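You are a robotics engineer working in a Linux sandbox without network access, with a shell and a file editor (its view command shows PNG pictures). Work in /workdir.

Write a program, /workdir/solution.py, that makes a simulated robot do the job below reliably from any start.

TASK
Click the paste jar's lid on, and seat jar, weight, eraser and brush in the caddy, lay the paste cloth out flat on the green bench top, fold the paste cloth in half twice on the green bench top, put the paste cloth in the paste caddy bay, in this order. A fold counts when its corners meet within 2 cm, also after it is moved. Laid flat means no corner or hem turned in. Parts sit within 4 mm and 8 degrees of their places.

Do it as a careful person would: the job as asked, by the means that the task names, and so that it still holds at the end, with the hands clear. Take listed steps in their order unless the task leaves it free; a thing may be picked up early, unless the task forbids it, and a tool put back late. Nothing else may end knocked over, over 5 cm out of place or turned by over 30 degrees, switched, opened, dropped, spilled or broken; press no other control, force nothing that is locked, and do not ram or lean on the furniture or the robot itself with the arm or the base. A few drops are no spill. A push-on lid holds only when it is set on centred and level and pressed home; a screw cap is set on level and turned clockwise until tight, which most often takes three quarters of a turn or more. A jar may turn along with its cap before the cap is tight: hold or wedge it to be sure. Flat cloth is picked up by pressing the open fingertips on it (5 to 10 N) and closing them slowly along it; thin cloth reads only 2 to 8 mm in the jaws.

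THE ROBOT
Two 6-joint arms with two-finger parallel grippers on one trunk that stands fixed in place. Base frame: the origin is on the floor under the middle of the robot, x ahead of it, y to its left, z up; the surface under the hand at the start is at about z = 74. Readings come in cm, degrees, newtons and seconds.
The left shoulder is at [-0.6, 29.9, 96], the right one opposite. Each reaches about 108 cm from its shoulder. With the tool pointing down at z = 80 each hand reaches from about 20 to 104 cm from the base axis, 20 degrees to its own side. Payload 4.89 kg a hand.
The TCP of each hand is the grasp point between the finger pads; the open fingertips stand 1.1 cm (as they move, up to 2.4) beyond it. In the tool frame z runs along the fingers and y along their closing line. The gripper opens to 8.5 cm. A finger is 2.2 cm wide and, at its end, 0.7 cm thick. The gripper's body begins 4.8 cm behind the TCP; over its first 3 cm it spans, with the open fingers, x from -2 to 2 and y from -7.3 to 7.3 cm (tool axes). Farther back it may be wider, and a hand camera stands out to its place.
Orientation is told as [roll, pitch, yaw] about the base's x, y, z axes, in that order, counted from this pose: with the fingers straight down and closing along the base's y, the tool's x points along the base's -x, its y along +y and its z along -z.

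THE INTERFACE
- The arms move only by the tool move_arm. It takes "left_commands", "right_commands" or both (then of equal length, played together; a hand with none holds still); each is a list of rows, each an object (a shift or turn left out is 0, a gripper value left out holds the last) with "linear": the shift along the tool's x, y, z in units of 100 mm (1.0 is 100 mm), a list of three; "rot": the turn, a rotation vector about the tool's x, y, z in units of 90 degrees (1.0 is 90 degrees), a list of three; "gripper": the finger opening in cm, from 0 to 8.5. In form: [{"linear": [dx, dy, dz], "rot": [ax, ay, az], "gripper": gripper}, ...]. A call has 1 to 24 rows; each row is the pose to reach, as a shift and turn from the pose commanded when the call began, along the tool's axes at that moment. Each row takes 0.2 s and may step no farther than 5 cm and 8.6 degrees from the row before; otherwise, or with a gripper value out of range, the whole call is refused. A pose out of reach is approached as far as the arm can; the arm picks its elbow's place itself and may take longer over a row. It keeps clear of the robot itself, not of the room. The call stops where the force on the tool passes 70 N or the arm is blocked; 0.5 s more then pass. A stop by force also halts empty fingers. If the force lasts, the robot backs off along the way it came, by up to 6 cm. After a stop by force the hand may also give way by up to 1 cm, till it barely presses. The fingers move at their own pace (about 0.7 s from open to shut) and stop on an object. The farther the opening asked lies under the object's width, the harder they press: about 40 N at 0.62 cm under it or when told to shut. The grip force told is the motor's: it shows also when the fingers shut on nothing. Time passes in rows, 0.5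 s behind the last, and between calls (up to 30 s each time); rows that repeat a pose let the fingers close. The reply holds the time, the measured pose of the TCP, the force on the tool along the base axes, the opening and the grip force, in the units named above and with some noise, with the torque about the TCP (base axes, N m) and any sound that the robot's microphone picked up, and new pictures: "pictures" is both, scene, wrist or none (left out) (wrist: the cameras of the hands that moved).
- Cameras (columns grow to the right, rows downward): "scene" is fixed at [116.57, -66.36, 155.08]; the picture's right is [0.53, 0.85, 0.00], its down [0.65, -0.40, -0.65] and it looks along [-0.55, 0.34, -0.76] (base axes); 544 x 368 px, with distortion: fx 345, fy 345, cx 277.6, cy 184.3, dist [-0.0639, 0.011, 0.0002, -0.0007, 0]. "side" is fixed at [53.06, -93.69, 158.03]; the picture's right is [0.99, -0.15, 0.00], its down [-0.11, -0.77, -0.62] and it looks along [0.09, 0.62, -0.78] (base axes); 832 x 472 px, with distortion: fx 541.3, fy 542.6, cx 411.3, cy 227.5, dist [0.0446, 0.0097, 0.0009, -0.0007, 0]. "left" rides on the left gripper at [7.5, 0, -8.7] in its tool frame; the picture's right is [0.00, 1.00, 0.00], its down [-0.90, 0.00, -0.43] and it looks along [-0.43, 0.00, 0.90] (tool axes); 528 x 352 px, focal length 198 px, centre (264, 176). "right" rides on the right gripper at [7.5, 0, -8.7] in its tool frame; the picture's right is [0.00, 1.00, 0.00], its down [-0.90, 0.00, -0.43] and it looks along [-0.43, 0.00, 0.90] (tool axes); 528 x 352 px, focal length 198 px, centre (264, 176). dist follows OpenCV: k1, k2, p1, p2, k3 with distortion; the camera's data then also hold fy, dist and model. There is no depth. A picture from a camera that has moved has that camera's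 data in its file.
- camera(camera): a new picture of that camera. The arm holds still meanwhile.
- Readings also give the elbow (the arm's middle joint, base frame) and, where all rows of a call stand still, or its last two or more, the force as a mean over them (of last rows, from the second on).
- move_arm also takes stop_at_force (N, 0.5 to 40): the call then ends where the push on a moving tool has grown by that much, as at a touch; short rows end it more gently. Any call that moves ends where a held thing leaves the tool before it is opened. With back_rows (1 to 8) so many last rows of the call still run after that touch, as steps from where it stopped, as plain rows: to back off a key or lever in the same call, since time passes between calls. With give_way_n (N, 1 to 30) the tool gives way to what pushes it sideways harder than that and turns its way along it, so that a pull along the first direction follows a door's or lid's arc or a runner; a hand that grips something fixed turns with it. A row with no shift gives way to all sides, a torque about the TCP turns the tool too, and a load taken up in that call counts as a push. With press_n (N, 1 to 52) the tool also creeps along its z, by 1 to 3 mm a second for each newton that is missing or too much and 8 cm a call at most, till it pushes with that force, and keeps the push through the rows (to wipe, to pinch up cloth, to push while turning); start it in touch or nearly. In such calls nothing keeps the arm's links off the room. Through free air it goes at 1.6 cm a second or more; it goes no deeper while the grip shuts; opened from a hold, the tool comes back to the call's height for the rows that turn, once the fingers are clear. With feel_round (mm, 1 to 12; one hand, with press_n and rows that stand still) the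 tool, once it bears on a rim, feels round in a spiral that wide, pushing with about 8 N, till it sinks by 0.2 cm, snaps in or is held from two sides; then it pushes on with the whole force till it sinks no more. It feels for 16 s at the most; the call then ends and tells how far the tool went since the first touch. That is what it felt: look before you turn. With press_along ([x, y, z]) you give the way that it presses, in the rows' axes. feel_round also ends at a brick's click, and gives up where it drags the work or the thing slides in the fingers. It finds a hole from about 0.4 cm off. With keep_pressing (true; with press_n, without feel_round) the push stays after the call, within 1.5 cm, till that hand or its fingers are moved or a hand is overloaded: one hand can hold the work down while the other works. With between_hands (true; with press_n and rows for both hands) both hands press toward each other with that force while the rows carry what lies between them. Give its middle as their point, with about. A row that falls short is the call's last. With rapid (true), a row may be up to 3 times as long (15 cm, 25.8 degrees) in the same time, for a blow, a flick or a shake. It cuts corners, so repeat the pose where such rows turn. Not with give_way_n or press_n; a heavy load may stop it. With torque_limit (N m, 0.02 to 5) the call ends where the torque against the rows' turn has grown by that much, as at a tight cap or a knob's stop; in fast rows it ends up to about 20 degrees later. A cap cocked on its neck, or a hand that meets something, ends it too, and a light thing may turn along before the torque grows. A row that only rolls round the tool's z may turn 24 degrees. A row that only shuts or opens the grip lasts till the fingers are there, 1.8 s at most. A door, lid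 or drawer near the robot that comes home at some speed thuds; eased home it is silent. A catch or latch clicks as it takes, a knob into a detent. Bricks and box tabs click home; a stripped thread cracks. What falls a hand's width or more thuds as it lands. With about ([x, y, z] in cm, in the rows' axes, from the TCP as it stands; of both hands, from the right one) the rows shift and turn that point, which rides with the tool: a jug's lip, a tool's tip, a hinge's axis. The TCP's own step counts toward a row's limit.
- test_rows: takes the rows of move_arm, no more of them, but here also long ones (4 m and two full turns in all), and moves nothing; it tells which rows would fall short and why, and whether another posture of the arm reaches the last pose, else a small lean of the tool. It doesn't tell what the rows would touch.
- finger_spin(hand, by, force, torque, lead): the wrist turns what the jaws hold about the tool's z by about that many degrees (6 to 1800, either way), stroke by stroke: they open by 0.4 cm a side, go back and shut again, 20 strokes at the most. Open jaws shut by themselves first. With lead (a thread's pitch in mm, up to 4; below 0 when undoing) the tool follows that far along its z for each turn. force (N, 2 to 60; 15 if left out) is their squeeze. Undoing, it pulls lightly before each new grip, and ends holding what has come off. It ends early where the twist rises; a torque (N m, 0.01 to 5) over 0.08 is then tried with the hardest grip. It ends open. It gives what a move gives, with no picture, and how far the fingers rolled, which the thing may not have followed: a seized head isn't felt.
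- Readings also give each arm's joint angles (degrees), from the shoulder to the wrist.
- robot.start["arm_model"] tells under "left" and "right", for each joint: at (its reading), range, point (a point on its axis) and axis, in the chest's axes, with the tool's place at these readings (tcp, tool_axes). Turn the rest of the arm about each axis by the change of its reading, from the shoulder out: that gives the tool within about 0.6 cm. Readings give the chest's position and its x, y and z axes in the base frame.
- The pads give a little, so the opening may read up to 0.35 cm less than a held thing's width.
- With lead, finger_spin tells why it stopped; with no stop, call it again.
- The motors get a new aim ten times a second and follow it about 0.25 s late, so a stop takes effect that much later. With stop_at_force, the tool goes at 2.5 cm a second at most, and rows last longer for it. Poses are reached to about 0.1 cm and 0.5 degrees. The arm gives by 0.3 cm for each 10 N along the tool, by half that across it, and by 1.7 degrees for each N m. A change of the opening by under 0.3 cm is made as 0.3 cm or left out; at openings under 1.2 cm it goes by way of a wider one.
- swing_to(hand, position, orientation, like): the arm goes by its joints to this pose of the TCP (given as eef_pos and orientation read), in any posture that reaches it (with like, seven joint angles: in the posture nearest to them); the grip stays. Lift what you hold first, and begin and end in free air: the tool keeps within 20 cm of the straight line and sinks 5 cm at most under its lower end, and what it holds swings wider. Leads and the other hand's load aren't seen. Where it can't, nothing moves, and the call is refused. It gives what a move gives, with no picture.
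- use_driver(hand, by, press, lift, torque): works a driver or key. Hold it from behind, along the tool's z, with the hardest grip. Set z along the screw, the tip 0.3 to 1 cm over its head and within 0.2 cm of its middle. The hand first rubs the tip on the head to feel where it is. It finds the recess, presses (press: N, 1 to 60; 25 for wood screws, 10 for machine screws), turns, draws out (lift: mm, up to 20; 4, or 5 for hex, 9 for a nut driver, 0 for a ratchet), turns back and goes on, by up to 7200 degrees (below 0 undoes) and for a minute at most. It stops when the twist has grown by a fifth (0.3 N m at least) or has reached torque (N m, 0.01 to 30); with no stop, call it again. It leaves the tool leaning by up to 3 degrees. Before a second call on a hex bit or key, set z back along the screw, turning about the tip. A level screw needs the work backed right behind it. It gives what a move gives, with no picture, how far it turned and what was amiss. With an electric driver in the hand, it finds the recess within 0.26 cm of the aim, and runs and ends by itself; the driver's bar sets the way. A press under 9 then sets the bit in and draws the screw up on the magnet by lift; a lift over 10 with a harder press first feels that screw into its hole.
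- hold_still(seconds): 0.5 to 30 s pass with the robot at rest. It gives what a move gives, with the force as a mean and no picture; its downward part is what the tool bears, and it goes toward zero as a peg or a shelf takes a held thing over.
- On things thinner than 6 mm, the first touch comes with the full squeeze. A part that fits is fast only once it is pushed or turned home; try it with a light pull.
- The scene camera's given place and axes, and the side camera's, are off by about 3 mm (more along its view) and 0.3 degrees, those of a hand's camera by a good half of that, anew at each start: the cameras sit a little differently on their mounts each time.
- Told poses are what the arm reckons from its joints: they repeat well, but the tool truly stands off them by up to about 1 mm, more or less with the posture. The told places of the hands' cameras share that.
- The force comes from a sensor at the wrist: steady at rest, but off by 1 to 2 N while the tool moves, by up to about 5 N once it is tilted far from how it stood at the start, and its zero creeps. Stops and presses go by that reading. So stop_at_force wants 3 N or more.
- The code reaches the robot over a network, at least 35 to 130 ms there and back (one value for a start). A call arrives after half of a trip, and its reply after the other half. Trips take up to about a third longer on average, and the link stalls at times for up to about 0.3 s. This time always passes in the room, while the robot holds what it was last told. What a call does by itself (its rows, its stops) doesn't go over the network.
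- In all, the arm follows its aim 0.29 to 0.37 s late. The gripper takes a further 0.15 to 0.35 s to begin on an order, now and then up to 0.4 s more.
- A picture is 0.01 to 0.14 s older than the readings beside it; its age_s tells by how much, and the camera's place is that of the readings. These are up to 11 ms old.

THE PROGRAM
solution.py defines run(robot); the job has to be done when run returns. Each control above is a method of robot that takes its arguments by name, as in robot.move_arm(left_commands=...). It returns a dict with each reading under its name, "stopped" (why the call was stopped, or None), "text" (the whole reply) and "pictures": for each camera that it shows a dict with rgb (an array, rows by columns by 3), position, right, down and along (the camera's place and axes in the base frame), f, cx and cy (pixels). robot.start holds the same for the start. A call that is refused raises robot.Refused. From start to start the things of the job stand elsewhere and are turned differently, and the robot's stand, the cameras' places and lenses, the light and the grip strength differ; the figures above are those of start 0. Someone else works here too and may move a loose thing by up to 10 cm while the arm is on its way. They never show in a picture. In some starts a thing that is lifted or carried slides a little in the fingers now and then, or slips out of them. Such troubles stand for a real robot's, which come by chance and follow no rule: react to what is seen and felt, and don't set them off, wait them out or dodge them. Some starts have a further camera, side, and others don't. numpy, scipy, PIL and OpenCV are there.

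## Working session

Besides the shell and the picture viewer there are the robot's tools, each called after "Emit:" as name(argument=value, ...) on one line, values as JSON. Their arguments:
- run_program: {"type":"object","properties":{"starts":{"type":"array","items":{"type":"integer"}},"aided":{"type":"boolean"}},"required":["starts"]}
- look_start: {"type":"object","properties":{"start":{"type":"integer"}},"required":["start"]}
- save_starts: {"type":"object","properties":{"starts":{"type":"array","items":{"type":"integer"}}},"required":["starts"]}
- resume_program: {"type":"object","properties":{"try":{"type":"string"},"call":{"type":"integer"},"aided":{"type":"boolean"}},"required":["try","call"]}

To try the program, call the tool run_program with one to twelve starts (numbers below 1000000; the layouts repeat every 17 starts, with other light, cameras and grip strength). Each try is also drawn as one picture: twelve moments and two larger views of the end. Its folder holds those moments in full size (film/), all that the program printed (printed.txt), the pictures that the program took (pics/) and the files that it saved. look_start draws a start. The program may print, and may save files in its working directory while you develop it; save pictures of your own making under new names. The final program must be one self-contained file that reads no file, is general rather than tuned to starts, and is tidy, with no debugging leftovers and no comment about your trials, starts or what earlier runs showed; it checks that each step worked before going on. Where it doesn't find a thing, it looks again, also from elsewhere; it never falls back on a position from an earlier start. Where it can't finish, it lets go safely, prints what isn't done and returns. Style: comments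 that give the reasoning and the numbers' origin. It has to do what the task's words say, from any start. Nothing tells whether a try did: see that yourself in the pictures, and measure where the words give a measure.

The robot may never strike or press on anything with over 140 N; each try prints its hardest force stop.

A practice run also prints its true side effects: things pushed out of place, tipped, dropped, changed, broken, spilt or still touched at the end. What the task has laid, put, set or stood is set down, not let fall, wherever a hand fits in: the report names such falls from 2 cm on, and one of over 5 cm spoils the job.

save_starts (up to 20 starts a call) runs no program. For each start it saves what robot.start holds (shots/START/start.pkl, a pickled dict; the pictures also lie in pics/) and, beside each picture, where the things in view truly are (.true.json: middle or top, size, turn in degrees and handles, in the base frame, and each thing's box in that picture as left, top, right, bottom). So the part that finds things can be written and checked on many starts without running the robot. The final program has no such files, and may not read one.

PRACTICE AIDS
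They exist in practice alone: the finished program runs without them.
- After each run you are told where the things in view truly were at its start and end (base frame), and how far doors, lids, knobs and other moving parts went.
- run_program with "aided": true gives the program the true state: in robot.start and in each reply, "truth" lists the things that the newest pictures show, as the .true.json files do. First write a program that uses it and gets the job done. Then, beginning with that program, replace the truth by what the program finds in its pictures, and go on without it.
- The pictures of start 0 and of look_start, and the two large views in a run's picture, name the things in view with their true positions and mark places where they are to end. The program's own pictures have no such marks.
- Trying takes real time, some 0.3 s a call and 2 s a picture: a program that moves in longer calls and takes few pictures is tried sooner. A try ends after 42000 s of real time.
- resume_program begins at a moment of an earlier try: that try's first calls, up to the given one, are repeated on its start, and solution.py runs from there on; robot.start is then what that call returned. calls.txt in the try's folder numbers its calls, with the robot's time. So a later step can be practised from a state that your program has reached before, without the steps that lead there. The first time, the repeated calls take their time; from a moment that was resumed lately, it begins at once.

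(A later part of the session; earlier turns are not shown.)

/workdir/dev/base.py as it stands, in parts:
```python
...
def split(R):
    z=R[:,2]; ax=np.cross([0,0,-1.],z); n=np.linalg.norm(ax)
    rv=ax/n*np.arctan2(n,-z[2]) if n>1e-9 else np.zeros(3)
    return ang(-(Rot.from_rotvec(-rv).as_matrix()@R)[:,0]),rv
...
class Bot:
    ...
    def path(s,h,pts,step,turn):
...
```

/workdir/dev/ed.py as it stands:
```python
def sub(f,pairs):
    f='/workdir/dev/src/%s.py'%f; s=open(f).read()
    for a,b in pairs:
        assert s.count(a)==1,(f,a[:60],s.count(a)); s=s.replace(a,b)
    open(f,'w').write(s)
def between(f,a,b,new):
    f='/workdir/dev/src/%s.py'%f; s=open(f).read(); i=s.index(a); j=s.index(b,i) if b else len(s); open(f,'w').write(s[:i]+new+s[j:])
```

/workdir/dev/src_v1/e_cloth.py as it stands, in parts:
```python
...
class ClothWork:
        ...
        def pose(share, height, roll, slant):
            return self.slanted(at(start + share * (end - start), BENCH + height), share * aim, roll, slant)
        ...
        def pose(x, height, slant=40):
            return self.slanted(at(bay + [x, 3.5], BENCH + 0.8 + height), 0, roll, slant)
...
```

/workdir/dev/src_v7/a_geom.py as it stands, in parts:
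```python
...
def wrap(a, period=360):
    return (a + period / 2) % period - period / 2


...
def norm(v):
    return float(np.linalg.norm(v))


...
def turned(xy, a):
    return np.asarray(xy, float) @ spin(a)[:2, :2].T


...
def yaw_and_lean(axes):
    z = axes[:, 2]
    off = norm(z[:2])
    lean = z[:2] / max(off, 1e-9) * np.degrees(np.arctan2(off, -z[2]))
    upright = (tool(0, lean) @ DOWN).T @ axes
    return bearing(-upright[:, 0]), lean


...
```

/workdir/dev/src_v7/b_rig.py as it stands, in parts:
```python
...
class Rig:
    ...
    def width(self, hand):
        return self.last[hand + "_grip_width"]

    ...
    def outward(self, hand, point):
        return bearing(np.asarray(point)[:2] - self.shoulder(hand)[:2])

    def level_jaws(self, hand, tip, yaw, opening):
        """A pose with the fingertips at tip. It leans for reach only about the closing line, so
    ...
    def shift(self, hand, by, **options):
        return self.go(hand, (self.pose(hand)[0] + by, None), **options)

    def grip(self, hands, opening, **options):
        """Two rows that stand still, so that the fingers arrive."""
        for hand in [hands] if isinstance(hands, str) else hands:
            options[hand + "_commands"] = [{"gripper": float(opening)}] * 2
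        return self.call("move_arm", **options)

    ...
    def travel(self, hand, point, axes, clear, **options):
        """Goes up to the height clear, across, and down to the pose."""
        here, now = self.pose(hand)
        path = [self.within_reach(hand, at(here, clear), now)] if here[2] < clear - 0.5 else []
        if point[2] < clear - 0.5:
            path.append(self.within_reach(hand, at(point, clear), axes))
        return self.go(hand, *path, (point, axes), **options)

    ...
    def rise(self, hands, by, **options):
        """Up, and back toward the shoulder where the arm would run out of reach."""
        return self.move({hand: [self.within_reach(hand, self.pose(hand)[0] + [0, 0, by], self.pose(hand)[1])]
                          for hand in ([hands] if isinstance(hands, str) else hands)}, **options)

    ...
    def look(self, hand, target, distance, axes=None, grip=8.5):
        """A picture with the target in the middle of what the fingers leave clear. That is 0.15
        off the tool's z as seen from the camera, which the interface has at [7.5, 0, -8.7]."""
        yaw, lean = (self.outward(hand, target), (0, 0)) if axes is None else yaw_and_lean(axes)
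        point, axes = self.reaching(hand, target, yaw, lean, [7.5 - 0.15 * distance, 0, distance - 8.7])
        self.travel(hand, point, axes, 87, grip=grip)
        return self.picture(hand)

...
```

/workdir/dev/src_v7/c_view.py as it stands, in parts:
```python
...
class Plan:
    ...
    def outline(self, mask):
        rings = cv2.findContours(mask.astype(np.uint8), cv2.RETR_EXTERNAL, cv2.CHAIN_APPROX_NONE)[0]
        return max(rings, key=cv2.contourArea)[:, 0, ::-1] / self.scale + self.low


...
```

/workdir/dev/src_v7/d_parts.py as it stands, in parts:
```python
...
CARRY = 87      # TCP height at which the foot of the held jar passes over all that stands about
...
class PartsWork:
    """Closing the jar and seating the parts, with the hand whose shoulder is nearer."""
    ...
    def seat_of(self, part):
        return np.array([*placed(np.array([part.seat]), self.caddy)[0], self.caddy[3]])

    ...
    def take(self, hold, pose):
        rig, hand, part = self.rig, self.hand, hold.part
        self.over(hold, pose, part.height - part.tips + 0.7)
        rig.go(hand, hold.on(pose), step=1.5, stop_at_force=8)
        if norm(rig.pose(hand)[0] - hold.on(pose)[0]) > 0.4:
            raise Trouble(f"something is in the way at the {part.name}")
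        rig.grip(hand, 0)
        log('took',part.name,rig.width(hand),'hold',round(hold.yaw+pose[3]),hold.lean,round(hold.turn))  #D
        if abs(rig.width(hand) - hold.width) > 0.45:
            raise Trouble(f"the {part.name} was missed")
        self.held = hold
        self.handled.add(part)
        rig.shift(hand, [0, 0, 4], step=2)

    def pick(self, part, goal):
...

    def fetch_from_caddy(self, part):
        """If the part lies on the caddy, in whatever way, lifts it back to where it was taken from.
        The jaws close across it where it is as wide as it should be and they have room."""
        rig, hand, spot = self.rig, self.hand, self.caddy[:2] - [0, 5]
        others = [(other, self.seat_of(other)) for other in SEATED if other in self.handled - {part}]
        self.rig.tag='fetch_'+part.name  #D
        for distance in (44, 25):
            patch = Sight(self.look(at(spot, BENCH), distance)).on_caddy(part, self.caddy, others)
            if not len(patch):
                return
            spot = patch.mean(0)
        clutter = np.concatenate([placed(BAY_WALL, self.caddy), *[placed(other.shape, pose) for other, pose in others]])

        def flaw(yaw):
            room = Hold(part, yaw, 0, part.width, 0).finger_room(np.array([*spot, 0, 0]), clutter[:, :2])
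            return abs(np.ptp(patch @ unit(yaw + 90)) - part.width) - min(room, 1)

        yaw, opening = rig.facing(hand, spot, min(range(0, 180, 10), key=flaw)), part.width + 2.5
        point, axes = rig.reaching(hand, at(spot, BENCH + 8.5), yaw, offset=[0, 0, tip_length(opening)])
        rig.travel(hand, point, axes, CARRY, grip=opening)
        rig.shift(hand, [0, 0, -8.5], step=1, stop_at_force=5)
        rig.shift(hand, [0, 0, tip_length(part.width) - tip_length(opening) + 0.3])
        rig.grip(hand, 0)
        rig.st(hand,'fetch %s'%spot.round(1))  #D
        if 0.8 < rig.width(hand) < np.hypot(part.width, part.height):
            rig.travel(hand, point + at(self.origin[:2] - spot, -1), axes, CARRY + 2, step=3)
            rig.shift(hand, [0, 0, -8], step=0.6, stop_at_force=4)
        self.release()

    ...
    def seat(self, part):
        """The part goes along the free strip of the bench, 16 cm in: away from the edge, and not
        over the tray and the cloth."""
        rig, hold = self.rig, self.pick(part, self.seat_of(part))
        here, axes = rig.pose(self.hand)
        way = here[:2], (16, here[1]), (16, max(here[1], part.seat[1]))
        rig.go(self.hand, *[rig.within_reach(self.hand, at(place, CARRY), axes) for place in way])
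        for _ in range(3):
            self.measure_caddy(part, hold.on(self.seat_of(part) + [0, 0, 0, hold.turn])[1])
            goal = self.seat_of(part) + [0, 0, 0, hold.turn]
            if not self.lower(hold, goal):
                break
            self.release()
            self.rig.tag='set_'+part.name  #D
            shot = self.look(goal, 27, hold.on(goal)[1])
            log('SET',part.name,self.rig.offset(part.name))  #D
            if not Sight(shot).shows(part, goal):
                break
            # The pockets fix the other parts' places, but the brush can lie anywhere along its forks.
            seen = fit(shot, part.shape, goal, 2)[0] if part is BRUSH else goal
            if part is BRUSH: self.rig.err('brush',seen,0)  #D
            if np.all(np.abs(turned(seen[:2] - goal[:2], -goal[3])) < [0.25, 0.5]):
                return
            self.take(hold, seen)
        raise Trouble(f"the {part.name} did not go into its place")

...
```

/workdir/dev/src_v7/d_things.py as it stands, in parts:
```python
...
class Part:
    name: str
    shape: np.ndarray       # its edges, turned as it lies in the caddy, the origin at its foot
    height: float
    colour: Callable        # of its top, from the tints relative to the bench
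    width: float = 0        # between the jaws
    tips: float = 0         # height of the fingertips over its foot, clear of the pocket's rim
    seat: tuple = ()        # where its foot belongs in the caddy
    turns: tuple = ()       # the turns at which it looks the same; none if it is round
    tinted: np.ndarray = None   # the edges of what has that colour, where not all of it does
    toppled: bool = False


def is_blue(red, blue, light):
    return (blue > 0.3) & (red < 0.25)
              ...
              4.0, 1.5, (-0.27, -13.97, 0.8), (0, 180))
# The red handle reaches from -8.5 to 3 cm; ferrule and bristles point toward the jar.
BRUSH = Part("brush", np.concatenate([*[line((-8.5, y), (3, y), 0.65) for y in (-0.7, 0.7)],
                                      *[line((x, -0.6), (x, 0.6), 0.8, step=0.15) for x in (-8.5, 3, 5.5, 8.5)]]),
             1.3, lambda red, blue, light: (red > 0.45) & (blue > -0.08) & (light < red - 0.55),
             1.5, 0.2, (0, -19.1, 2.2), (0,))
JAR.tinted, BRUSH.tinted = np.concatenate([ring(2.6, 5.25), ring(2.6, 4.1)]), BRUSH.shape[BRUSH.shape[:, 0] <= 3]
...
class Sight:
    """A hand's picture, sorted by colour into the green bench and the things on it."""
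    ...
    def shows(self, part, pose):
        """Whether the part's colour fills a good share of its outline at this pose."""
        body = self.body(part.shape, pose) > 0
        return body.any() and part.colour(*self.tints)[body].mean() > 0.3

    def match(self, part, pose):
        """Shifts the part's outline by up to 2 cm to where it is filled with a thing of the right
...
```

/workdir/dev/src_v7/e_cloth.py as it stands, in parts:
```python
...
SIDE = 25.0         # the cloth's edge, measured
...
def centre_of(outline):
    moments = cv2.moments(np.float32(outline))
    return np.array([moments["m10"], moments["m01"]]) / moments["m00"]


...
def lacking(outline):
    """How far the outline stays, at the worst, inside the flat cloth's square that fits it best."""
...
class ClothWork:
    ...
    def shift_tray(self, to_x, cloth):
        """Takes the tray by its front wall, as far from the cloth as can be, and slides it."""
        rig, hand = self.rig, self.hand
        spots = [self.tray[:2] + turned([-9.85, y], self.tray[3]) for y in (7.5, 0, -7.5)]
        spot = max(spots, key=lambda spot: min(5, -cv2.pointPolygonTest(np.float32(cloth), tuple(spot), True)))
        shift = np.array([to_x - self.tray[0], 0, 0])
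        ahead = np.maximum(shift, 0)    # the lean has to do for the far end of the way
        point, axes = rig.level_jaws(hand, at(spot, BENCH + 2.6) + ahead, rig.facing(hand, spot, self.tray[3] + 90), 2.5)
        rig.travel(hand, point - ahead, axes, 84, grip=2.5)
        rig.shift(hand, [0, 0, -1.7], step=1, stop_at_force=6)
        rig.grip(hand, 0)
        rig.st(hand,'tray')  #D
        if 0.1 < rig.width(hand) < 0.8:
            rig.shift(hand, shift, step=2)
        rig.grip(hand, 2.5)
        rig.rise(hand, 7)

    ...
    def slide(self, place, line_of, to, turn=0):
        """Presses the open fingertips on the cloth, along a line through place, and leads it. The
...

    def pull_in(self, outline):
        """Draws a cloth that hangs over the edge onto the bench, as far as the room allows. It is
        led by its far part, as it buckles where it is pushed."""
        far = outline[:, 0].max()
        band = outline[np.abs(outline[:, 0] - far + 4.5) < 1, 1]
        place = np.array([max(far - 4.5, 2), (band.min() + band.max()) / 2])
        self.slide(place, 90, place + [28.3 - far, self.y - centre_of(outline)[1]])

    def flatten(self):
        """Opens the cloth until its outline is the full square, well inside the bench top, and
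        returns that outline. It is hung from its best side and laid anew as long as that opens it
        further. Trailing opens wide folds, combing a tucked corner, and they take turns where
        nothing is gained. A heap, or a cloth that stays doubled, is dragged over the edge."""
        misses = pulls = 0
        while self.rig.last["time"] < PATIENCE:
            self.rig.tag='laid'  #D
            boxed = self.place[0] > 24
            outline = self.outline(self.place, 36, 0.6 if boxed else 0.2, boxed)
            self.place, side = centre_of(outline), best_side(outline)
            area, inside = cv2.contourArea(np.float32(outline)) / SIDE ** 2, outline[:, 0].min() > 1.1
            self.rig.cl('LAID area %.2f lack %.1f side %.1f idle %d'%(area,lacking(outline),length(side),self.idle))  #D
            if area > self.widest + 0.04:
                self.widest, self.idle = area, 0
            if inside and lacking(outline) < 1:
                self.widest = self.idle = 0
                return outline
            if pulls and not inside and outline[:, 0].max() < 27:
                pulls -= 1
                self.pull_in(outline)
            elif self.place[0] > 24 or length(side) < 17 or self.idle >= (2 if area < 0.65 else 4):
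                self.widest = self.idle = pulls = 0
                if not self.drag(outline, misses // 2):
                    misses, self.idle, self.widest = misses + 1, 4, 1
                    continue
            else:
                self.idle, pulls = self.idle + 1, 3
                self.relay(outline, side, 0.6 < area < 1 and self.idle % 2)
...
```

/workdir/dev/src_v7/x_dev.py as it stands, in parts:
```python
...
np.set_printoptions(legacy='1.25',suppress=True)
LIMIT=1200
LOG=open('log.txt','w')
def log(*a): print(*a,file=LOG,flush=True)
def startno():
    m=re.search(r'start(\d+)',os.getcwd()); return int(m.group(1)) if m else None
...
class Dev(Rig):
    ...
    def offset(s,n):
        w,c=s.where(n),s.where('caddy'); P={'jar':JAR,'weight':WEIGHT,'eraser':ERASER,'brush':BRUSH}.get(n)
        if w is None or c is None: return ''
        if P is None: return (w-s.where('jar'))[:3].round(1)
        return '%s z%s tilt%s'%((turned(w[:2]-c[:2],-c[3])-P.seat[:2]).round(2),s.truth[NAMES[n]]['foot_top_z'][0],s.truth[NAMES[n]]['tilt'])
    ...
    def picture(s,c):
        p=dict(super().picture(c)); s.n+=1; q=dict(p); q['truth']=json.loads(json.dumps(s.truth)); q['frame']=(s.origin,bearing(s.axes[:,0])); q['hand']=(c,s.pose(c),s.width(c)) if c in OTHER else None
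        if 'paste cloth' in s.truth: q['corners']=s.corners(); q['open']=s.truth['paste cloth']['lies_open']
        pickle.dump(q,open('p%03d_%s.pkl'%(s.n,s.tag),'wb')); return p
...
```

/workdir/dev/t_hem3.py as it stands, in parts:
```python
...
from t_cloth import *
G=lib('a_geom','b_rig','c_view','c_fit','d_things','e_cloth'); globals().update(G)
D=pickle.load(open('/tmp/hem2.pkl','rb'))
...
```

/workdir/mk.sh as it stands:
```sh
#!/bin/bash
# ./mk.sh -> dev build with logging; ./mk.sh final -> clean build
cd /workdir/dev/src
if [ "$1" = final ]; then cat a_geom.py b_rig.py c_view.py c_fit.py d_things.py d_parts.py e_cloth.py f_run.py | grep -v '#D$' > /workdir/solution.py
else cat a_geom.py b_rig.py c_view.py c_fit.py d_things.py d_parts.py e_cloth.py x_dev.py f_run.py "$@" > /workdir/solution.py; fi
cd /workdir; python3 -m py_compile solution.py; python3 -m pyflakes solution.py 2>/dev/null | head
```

```bash
cd /workdir; cat dev/ed.py; python3 - <<'E'
import sys; sys.path.insert(0,'dev')
from ed import *
sub('d_things',[
("""    toppled: bool = False

""","""    toppled: bool = False
    asked: float = 0        # the opening asked of the jaws that hold it

"""),
("""# The red handle reaches from -8.5 to 3 cm; ferrule and bristles point toward the jar.
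""","""# The red handle reaches from -8.5 to 3 cm; ferrule and bristles point toward the jar. It is
# six-sided and held across its edges, so it gets half the squeeze: the full one can roll it.
"""),
("""             1.5, 0.2, (0, -19.1, 2.2), (0,))""","""             1.5, 0.2, (0, -19.1, 2.2), (0,), asked=1.2)"""),
])
sub('d_parts',[
("""        rig.grip(hand, 0)
        log('took'""","""        rig.grip(hand, part.asked)
        log('took'"""),
("""        if abs(rig.width(hand) - hold.width) > 0.45:""","""        if abs(rig.width(hand) - hold.width) > 0.45 or rig.width(hand) < part.asked + 0.05:"""),
("""    def fetch_from_caddy(self, part):""","""    def in_pocket(self, part):
        \"\"\"Whether a part that has left the jaws is home all the same: it shows in its place, and
        the shut fingertips feel its top as low as it should be. On the rim it is 1.2 cm higher.\"\"\"
        rig, hand, goal = self.rig, self.hand, self.seat_of(part)
        self.rig.tag='pocket_'+part.name  #D
        if not Sight(self.look(goal, 27)).shows(part, goal):
            return False
        point, axes = rig.level_jaws(hand, goal[:3] + [0, 0, part.height], rig.outward(hand, goal), 0)
        rig.travel(hand, point + [0, 0, 3], axes, CARRY, grip=0)
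        rig.shift(hand, [0, 0, -3.6], step=0.4, stop_at_force=4)
        high = rig.pose(hand)[0][2] - point[2]
        log('  pocket',part.name,round(high,2),yaw_and_lean(axes)[1].round(),rig.offset(part.name))  #D
        rig.rise(hand, 5)
        return abs(high) < 0.25

    def fetch_from_caddy(self, part):"""),
("""        rig, hold = self.rig, self.pick(part, self.seat_of(part))
""","""        if part in self.handled - {BRUSH} and self.in_pocket(part):
            return
        rig, hold = self.rig, self.pick(part, self.seat_of(part))
"""),
])
between('e_cloth',"    def pull_in(self, outline):","    def flatten(self):",'''    def pull_in(self, outline, flat):
        """Draws the cloth from the edge onto the bench, as far as the room allows, and squares
        it if it is flat. It is led by its far part, as it buckles where it is pushed."""
        centre = centre_of(outline)
        askew = wrap(cv2.minAreaRect(np.float32(outline))[2], 90) if flat else 0
        inward, along = turned(outline - centre, -askew).T
        band = along[np.abs(inward - inward.max() + 4.5) < 1]
        lead = np.array([max(inward.max() - 4.5, 2 - centre[0]), (band.min() + band.max()) / 2])
        self.slide(centre + turned(lead, askew), 90 + askew, lead + [28.3 - inward.max(), self.y], -askew)

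''')
sub('e_cloth',[
("""            area, inside = cv2.contourArea(np.float32(outline)) / SIDE ** 2, outline[:, 0].min() > 1.1
""","""            area = cv2.contourArea(np.float32(outline)) / SIDE ** 2
            flat, inside = lacking(outline) < 1, outline[:, 0].min() > 1.1
"""),
("""            if inside and lacking(outline) < 1:""","""            if flat and inside:"""),
("""            if pulls and not inside and outline[:, 0].max() < 27:
                pulls -= 1
                self.pull_in(outline)""","""            if pulls and not inside and (flat or outline[:, 0].max() < 27):
                pulls -= 1
                self.pull_in(outline, flat)"""),
])
E
grep -n "def pull_in" -A16 dev/src/e_cloth.py; cat dev/src/c_view.py
```

```text
def sub(f,pairs):
    f='/workdir/dev/src/%s.py'%f; s=open(f).read()
    for a,b in pairs:
        assert s.count(a)==1,(f,a[:60],s.count(a)); s=s.replace(a,b)
    open(f,'w').write(s)
def between(f,a,b,new):
    f='/workdir/dev/src/%s.py'%f; s=open(f).read(); i=s.index(a); j=s.index(b,i) if b else len(s); open(f,'w').write(s[:i]+new+s[j:])
371:    def pull_in(self, outline, flat):
372-        """Draws the cloth from the edge onto the bench, as far as the room allows, and squares
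373-        it if it is flat. It is led by its far part, as it buckles where it is pushed."""
374-        centre = centre_of(outline)
375-        askew = wrap(cv2.minAreaRect(np.float32(outline))[2], 90) if flat else 0
376-        inward, along = turned(outline - centre, -askew).T
377-        band = along[np.abs(inward - inward.max() + 4.5) < 1]
378-        lead = np.array([max(inward.max() - 4.5, 2 - centre[0]), (band.min() + band.max()) / 2])
379-        self.slide(centre + turned(lead, askew), 90 + askew, lead + [28.3 - inward.max(), self.y], -askew)
380-
381-    def flatten(self):
382-        """Opens the cloth until its outline is the full square, well inside the bench top, and
383-        returns that outline. It is hung from its best side and laid anew as long as that opens it
384-        further. Trailing opens wide folds, combing a tucked corner, and they take turns where
385-        nothing is gained. A heap, or a cloth that stays doubled, is dragged over the edge."""
386-        misses = pulls = 0
387-        while self.rig.last["time"] < PATIENCE:
# ---------------------------------------------------------------- pictures

BENCH = 74.0    # height of the bench top, from the interface


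def project(shot, points):
    """Pixel columns and rows of points, with OpenCV's lens model where the camera has one."""
    d = np.asarray(points, float) - shot["position"]
    depth = np.maximum(d @ shot["along"], 1e-3)
    x, y = d @ shot["right"] / depth, d @ shot["down"] / depth
    if shot.get("dist") is not None:
        k1, k2, p1, p2, k3 = shot["dist"]
        r = np.minimum(x * x + y * y, 4)
        gain = 1 + r * (k1 + r * (k2 + r * k3))
        x, y = (x * gain + 2 * p1 * x * y + p2 * (r + 2 * x * x),
                y * gain + 2 * p2 * x * y + p1 * (r + 2 * y * y))
    return np.stack([shot["f"] * x + shot["cx"], shot.get("fy", shot["f"]) * y + shot["cy"]], -1)


def on_level(shot, pixels, z):
    """Where the rays through these pixels of a hand's camera meet the level z."""
    x, y = np.moveaxis((pixels - np.array([shot["cx"], shot["cy"]])) / shot["f"], -1, 0)
    rays = shot["along"] + x[..., None] * shot["right"] + y[..., None] * shot["down"]
    return shot["position"][:2] + rays[..., :2] * (z - shot["position"][2]) / np.minimum(rays[..., 2:], -1e-3)


def sample(image, pixels):
    rows = np.moveaxis(pixels[..., ::-1] - 0.5, -1, 0)
    return np.stack([ndimage.map_coordinates(image[..., c], rows, float, 1, "nearest")
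                     for c in range(image.shape[2])], -1)


class Plan:
    """A picture redrawn as a map of the level plane z, within a box of the working frame."""

    def __init__(self, shot, low, high, z=BENCH, scale=5, rows=1000):
        self.low, self.scale = np.array(low, float), scale
        self.x, self.y = np.meshgrid(*[np.arange(a, b, 1 / scale) for a, b in zip(low, high)], indexing="ij")
        pixels = project(shot, np.stack([self.x, self.y, np.full_like(self.x, z)], -1))
        self.seen = np.all((pixels > 1) & (pixels < [shot["rgb"].shape[1] - 1, min(rows, len(shot["rgb"]) - 1)]), -1)
        self.rgb = sample(shot["rgb"], pixels) + 1

    def outline(self, mask):
        rings = cv2.findContours(mask.astype(np.uint8), cv2.RETR_EXTERNAL, cv2.CHAIN_APPROX_NONE)[0]
        return max(rings, key=cv2.contourArea)[:, 0, ::-1] / self.scale + self.low


def tints(rgb):
    """Redness, blueness and brightness as logarithms, so that dim and bright light look alike."""
    log = np.log(rgb)
    return log[..., 0] - log[..., 1], log[..., 2] - log[..., 1], log[..., 1]


def tints_off_bench(rgb, seen=True):
    """The tints less the bench's own, which takes out the camera's colour cast. The bench is
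    the greenest thing in view."""
    red, blue, light = tints(ndimage.gaussian_filter(rgb, (0.8, 0.8, 0)))
    seen = np.broadcast_to(seen, red.shape)
    lit = seen & (light > np.percentile(light[seen], 90) - 0.7)
    green = red + blue
    bench = lit & (red < np.percentile(red[lit & (green < np.percentile(green[lit], 60))], 10) + 0.06)
    return [t - np.median(t[bench]) for t in (red, blue, light)]


def largest(mask):
    labels, count = ndimage.label(mask)
    return ndimage.binary_fill_holes(labels == 1 + np.argmax(np.bincount(labels.ravel(), minlength=2)[1:]))


def burnt_out(plan):
    """Where red and green are both at the sensor's limit, and where blue is too. The limit falls
    off by a fifth toward a picture's rim, but the colours' ratio stays, so that is taken from
    where green is at its highest. Sunlit bench is greener."""
    smooth = ndimage.gaussian_filter(plan.rgb, (1.3, 1.3, 0))
    limit = np.percentile(smooth[plan.seen], 99.5, 0)
    red, green, blue = np.moveaxis(smooth / limit, -1, 0)
    ratio = np.clip(np.percentile((red / green)[plan.seen & (green > 0.98)], 80), 0.96, 1)
    burnt = (green > 0.8) & (red < green + 0.06) & ((red > ratio * green - 0.012) | (smooth[..., 0] > 255))
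    burnt &= (limit[0] > 165) & (smooth[..., 0] > 0.96 * smooth[..., 1])
    return burnt, burnt & (blue > green - 0.012) & (smooth[..., 2] > 0.93 * smooth[..., 1])


def cloth_mask(plan, boxed=False):
    """The cloth is yellow, or burnt out in sunlight. Sure patches of cloth and of other things
    are grown until they meet at the sharpest edge between them. Beyond the bench's edge only
    light yellow is sure, as the floor may be brown or sunlit; pure white may be the tray."""
    red, blue, light = tints_off_bench(plan.rgb, plan.seen)
    yellow = (red > 0.1) & (blue < -0.2 - 1.6 * np.maximum(red - 0.27, 0)) & (light > np.where(plan.x < 0.5, -0.7, -1.4))
    burnt, white = burnt_out(plan)
    like = (yellow | burnt) & plan.seen
    core = ndimage.binary_erosion(like & (yellow | ~white & (plan.x > 0) & (not boxed)), iterations=3)
    core = ndimage.binary_fill_holes(core & largest(ndimage.binary_dilation(core, iterations=6)))
    if core.sum() < 4 * plan.scale ** 2:
        return core & False
    pale = (red > 0.1) & (light > 0) & (blue < 0.1) & (plan.x > 0)
    seeds = core + 2 * ~ndimage.binary_dilation(like | pale, iterations=3) * ~core
    seeds[ndimage.distance_transform_edt(~core) > 3.3 * plan.scale] = 2
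    colours = np.clip(128 + np.stack([500 * red, 150 * blue, 100 * light], -1) - [60, 0, 0], 0, 255)
    grown = cv2.watershed(colours.astype(np.uint8), seeds.astype(np.int32))
    return largest(ndimage.binary_opening(grown != 2) & ndimage.binary_dilation(grown == 1))


def corners_of(outline, arm=4.5):
    """Places where an outline turns like a corner of the cloth: two straight hems at a right
    angle. Each comes as (flaw, point, bearing of the diagonal), the likeliest first."""
    way = np.append(0, np.cumsum(np.linalg.norm(np.diff(outline, axis=0), axis=1)))
    ring = np.stack([np.interp(np.arange(0, way[-1], 0.25), way, c) for c in outline.T], -1)
    steps, found = np.arange(3, round(4 * arm)), []
    for k, point in enumerate(ring):
        hems = [ring.take(k + way * steps, 0, mode="wrap") for way in (1, -1)]
        fits = [np.linalg.svd(hem - hem.mean(0), full_matrices=False) for hem in hems]
        a, b = (fit[2][0] * np.sign(fit[2][0] @ (hem[-1] - hem[0])) for fit, hem in zip(fits, hems))
        angle = wrap(bearing(b) - bearing(a))
        if 55 < abs(angle) < 125:
            corner = hems[0].mean(0) + a * np.linalg.solve(np.stack([a, -b], 1), hems[1].mean(0) - hems[0].mean(0))[0]
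            inside = cv2.pointPolygonTest(np.float32(ring), tuple(corner + 2 * (a + b)), False) > 0
            flaw = sum(fit[1][1] for fit in fits) + abs(abs(angle) - 90) / 25 + norm(corner - point)
            found += [(flaw, corner, bearing(a + b))] * inside
    best = []
    for corner in sorted(found, key=lambda corner: corner[0]):
        best += [corner] * all(norm(corner[1] - other[1]) > 3 for other in best)
    return best
```

```bash
cd /workdir; cat > dev/t_flat.py <<'E'
import re,glob,sys,numpy as np
R=[]
for r in sys.argv[1].split(','):
  for d in sorted(glob.glob('/workdir/runs/%s_start*'%r)):
    L=[l for l in open(d+'/log.txt') if l.startswith(('LAID','half'))]
    for i,l in enumerate(L):
        m=re.match(r'LAID area (\S+) lack (\S+) .*\| (\[\[.*\]\]) (\S+) (\S+)',l)
        if not m or float(m[2])>1.8: continue
        C=np.array([float(x) for x in re.findall(r'-?[\d.]+',m[3])]).reshape(4,3)
        s=[np.linalg.norm(C[k,:2]-C[k-1,:2]) for k in range(4)]; dg=[np.linalg.norm(C[k,:2]-C[k+2,:2]) for k in range(2)]
        R.append((float(m[2]),float(m[1]),d[-3:],min(s),min(dg),C[:,2].max(),m[4],m[5],C[:,0].min(),'FOLDED' if i+1<len(L) and L[i+1].startswith('half') else ''))
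for r in sorted(R): 
    if r[0]>float(sys.argv[2]) or r[3]<24.3 or r[5]>1.3: print('lack %.1f area %.2f %s side %.1f diag %.1f z %.1f open %s top %s xmin %.1f %s'%r)
print(len(R),np.histogram([r[0] for r in R if r[-1]],np.arange(-.55,1.2,.2)))
E
python3 dev/t_flat.py 028,032,033,034 0.15
```

```text
lack -0.1 area 1.08 452 side 25.0 diag 35.6 z 1.8 open 0.99 top 1.8 xmin 1.8 FOLDED
lack 0.1 area 1.07 409 side 25.1 diag 35.6 z 1.6 open 0.99 top 1.6 xmin 1.8 FOLDED
lack 0.2 area 1.05 424 side 25.1 diag 35.4 z 0.3 open 0.98 top 0.5 xmin 2.1 FOLDED
lack 0.2 area 1.07 429 side 24.9 diag 35.4 z 1.2 open 1.0 top 1.3 xmin 1.4 FOLDED
lack 0.2 area 1.07 433 side 25.0 diag 35.5 z 0.4 open 0.99 top 0.7 xmin 1.8 FOLDED
lack 0.2 area 1.08 401 side 25.0 diag 35.7 z 0.1 open 0.99 top 1.1 xmin 1.5 FOLDED
lack 0.3 area 1.06 437 side 25.2 diag 35.5 z 0.3 open 0.99 top 0.5 xmin 2.0 FOLDED
lack 0.3 area 1.06 447 side 24.9 diag 35.5 z 0.2 open 0.99 top 1.0 xmin 2.1 FOLDED
lack 0.3 area 1.07 420 side 25.1 diag 35.5 z 0.1 open 1.0 top 0.8 xmin 2.0 FOLDED
lack 0.3 area 1.08 446 side 24.6 diag 34.6 z 1.2 open 1.0 top 1.2 xmin 1.7 FOLDED
lack 0.4 area 1.06 421 side 25.0 diag 35.4 z 0.1 open 1.0 top 0.7 xmin 1.8 FOLDED
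lack 0.4 area 1.07 442 side 24.2 diag 34.5 z 1.8 open 1.0 top 1.8 xmin -0.6 
lack 0.4 area 1.08 454 side 25.1 diag 35.6 z 0.2 open 1.0 top 0.6 xmin 1.8 FOLDED
lack 0.5 area 1.07 446 side 24.2 diag 34.4 z 1.6 open 1.0 top 1.6 xmin 1.4 
lack 0.5 area 1.08 435 side 23.8 diag 34.4 z 2.1 open 0.99 top 2.1 xmin 2.4 FOLDED
lack 0.5 area 1.08 442 side 24.3 diag 34.3 z 1.1 open 1.0 top 1.1 xmin 1.9 
lack 0.5 area 1.08 442 side 24.3 diag 34.6 z 1.1 open 1.0 top 1.1 xmin 2.3 FOLDED
lack 0.8 area 1.04 455 side 22.4 diag 33.8 z 0.3 open 1.0 top 1.5 xmin 0.6 
lack 1.1 area 1.07 421 side 23.7 diag 33.5 z 0.2 open 1.0 top 1.0 xmin 1.9 
lack 1.2 area 0.95 407 side 19.2 diag 31.9 z 0.2 open 0.88 top 0.7 xmin 2.1 
lack 1.2 area 1.06 421 side 23.6 diag 33.6 z 0.2 open 0.99 top 1.1 xmin 1.3 
lack 1.2 area 1.07 446 side 23.5 diag 33.5 z 0.1 open 1.0 top 1.5 xmin 2.3 
lack 1.3 area 0.94 403 side 19.0 diag 31.8 z 0.7 open 0.87 top 0.8 xmin 2.1 
lack 1.3 area 0.94 407 side 19.3 diag 32.1 z 0.2 open 0.87 top 0.7 xmin 1.8 
lack 1.3 area 0.94 409 side 18.8 diag 31.6 z 0.6 open 0.86 top 1.2 xmin 1.8 
lack 1.3 area 0.95 403 side 19.1 diag 31.8 z 0.6 open 0.88 top 0.9 xmin 2.5 
lack 1.3 area 0.95 407 side 19.2 diag 32.0 z 0.2 open 0.88 top 0.7 xmin 1.9 
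lack 1.4 area 0.93 407 side 19.2 diag 31.8 z 0.2 open 0.88 top 0.8 xmin 1.2 
lack 1.4 area 0.94 403 side 18.9 diag 31.6 z 0.5 open 0.86 top 1.0 xmin 2.4 
lack 1.4 area 0.94 403 side 19.0 diag 31.6 z 0.6 open 0.88 top 0.9 xmin 1.9 
lack 1.4 area 0.94 409 side 18.9 diag 31.6 z 0.6 open 0.86 top 1.1 xmin 1.9 
lack 1.4 area 0.94 409 side 18.9 diag 31.6 z 0.6 open 0.87 top 1.2 xmin 2.0 
lack 1.4 area 0.94 409 side 18.9 diag 31.7 z 0.7 open 0.88 top 1.2 xmin 1.3 
lack 1.4 area 0.94 421 side 18.8 diag 31.7 z 0.8 open 0.88 top 0.8 xmin -0.2 
lack 1.4 area 0.94 436 side 19.1 diag 32.0 z 0.2 open 0.89 top 0.8 xmin 1.3 
lack 1.4 area 0.95 403 side 19.0 diag 31.7 z 0.6 open 0.87 top 0.9 xmin 2.5 
lack 1.4 area 0.95 407 side 19.2 diag 32.0 z 0.2 open 0.87 top 0.7 xmin 2.1 
lack 1.5 area 0.94 409 side 18.6 diag 31.4 z 0.6 open 0.87 top 1.3 xmin 2.1 
lack 1.5 area 1.07 442 side 23.1 diag 33.0 z 0.1 open 1.0 top 1.8 xmin 2.4 
lack 1.6 area 0.94 432 side 18.7 diag 31.5 z 0.4 open 0.88 top 0.8 xmin 1.2 
87 (array([ 0, 11, 14, 14,  6,  2,  0,  0]), array([-0.55, -0.35, -0.15,  0.05,  0.25,  0.45,  0.65,  0.85,  1.05]))
```

```bash
cd /workdir; python3 - <<'E'
import sys; sys.path.insert(0,'dev')
from ed import *
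sub('e_cloth',[
("""            flat, inside = lacking(outline) < 1, outline[:, 0].min() > 1.1
""",""),
("""            if flat and inside:""","""            # A corner that curls in by 1.2 cm leaves the outline 0.5 cm short. Where laying anew
            # changes nothing, more of that is put down to the picture.
            flat, inside = lacking(outline) < 0.45 + 0.15 * self.idle, outline[:, 0].min() > 1.1
            if flat and inside:"""),
])
E
cat > dev/e_pocket.py <<'E'
_seat=PartsWork.seat
def seat2(s,part):
    _seat(s,part)
    if part is not BRUSH and startno()%2: log('POCKET',s.in_pocket(part))
PartsWork.seat=seat2
E
sed -i 's/^LIMIT=1200/LIMIT=1400/' dev/src/x_dev.py
./mk.sh; python3 dev/dry.py 0 10 11 7 2>&1 | cut -c1-150 | grep -v '   |'; ./mk.sh ../e_pocket.py; sed -n '/def flatten/,/def lay_half/p' dev/src/e_cloth.py; rm -rf dev/src_v8; cp -r dev/src dev/src_v8
```

```text
Stopped, as the brush was missed. Not done: seat the brush; lay the cloth out, fold it twice and put it in the bay.
0 [-84.  -0.] [-25. -60.] time 217 calls 195 pics 58
Stopped, as the brush was missed. Not done: seat the brush; lay the cloth out, fold it twice and put it in the bay.
10 [-52.  -9.] [-52. -93.] time 200 calls 243 pics 58
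Stopped, as the brush was missed. Not done: seat the brush; lay the cloth out, fold it twice and put it in the bay.
11 [-58.  -4.] [-57. -88.] time 203 calls 249 pics 58
   close_eraser left wall 17.4 [16.0, 9.0, 87.0] 
Stopped, as the brush was missed. Not done: seat the brush; lay the cloth out, fold it twice and put it in the bay.
7 [-83. -16.] [-24. -76.] time 208 calls 195 pics 58
    def flatten(self):
        """Opens the cloth until its outline is the full square, well inside the bench top, and
        returns that outline. It is hung from its best side and laid anew as long as that opens it
        further. Trailing opens wide folds, combing a tucked corner, and they take turns where
        nothing is gained. A heap, or a cloth that stays doubled, is dragged over the edge."""
        misses = pulls = 0
        while self.rig.last["time"] < PATIENCE:
            self.rig.tag='laid'  #D
            boxed = self.place[0] > 24
            outline = self.outline(self.place, 36, 0.6 if boxed else 0.2, boxed)
            self.place, side = centre_of(outline), best_side(outline)
            area = cv2.contourArea(np.float32(outline)) / SIDE ** 2
            self.rig.cl('LAID area %.2f lack %.1f side %.1f idle %d'%(area,lacking(outline),length(side),self.idle))  #D
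            if area > self.widest + 0.04:
                self.widest, self.idle = area, 0
            # A corner that curls in by 1.2 cm leaves the outline 0.5 cm short. Where laying anew
            # changes nothing, more of that is put down to the picture.
            flat, inside = lacking(outline) < 0.45 + 0.15 * self.idle, outline[:, 0].min() > 1.1
            if flat and inside:
                self.widest = self.idle = 0
                return outline
            if pulls and not inside and (flat or outline[:, 0].max() < 27):
                pulls -= 1
                self.pull_in(outline, flat)
            elif self.place[0] > 24 or length(side) < 17 or self.idle >= (2 if area < 0.65 else 4):
                self.widest = self.idle = pulls = 0
                if not self.drag(outline, misses // 2):
                    misses, self.idle, self.widest = misses + 1, 4, 1
                    continue
            else:
                self.idle, pulls = self.idle + 1, 3
                self.relay(outline, side, 0.6 < area < 1 and self.idle % 2)
            self.place, misses = np.array([13, self.y]), 0
        raise Trouble("the cloth does not come flat")

    def lay_half(self):
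```

```bash
cd /workdir; grep -n -i "grip" dev/dry.py
```

```text
21:                if 'gripper' in r: s.o[h+'_grip_width']=r['gripper'] or s.shut
```

```bash
cd /workdir; sed -i "s/=r\['gripper'\] or s.shut/=1.48 if r['gripper']==1.2 else r['gripper'] or s.shut/" dev/dry.py; ./mk.sh; python3 dev/dry.py 0 10 11 7 2>&1 | cut -c1-150 | grep -v '   |'; ./mk.sh ../e_pocket.py
```

```text
0 [-84.  -0.] [-25. -60.] time 440 calls 312 pics 66
   out right short -14.8 [-4.0, -45.0, 87.0] 
   out left gap -7.7 [-6.0, -44.0, 86.0] ('w3', 'upper')
10 [-52.  -9.] [-52. -93.] time 435 calls 380 pics 66
11 [-58.  -4.] [-57. -88.] time 436 calls 381 pics 66
   close_eraser left wall 17.4 [16.0, 9.0, 87.0] 
7 [-83. -16.] [-24. -76.] time 445 calls 320 pics 66
```

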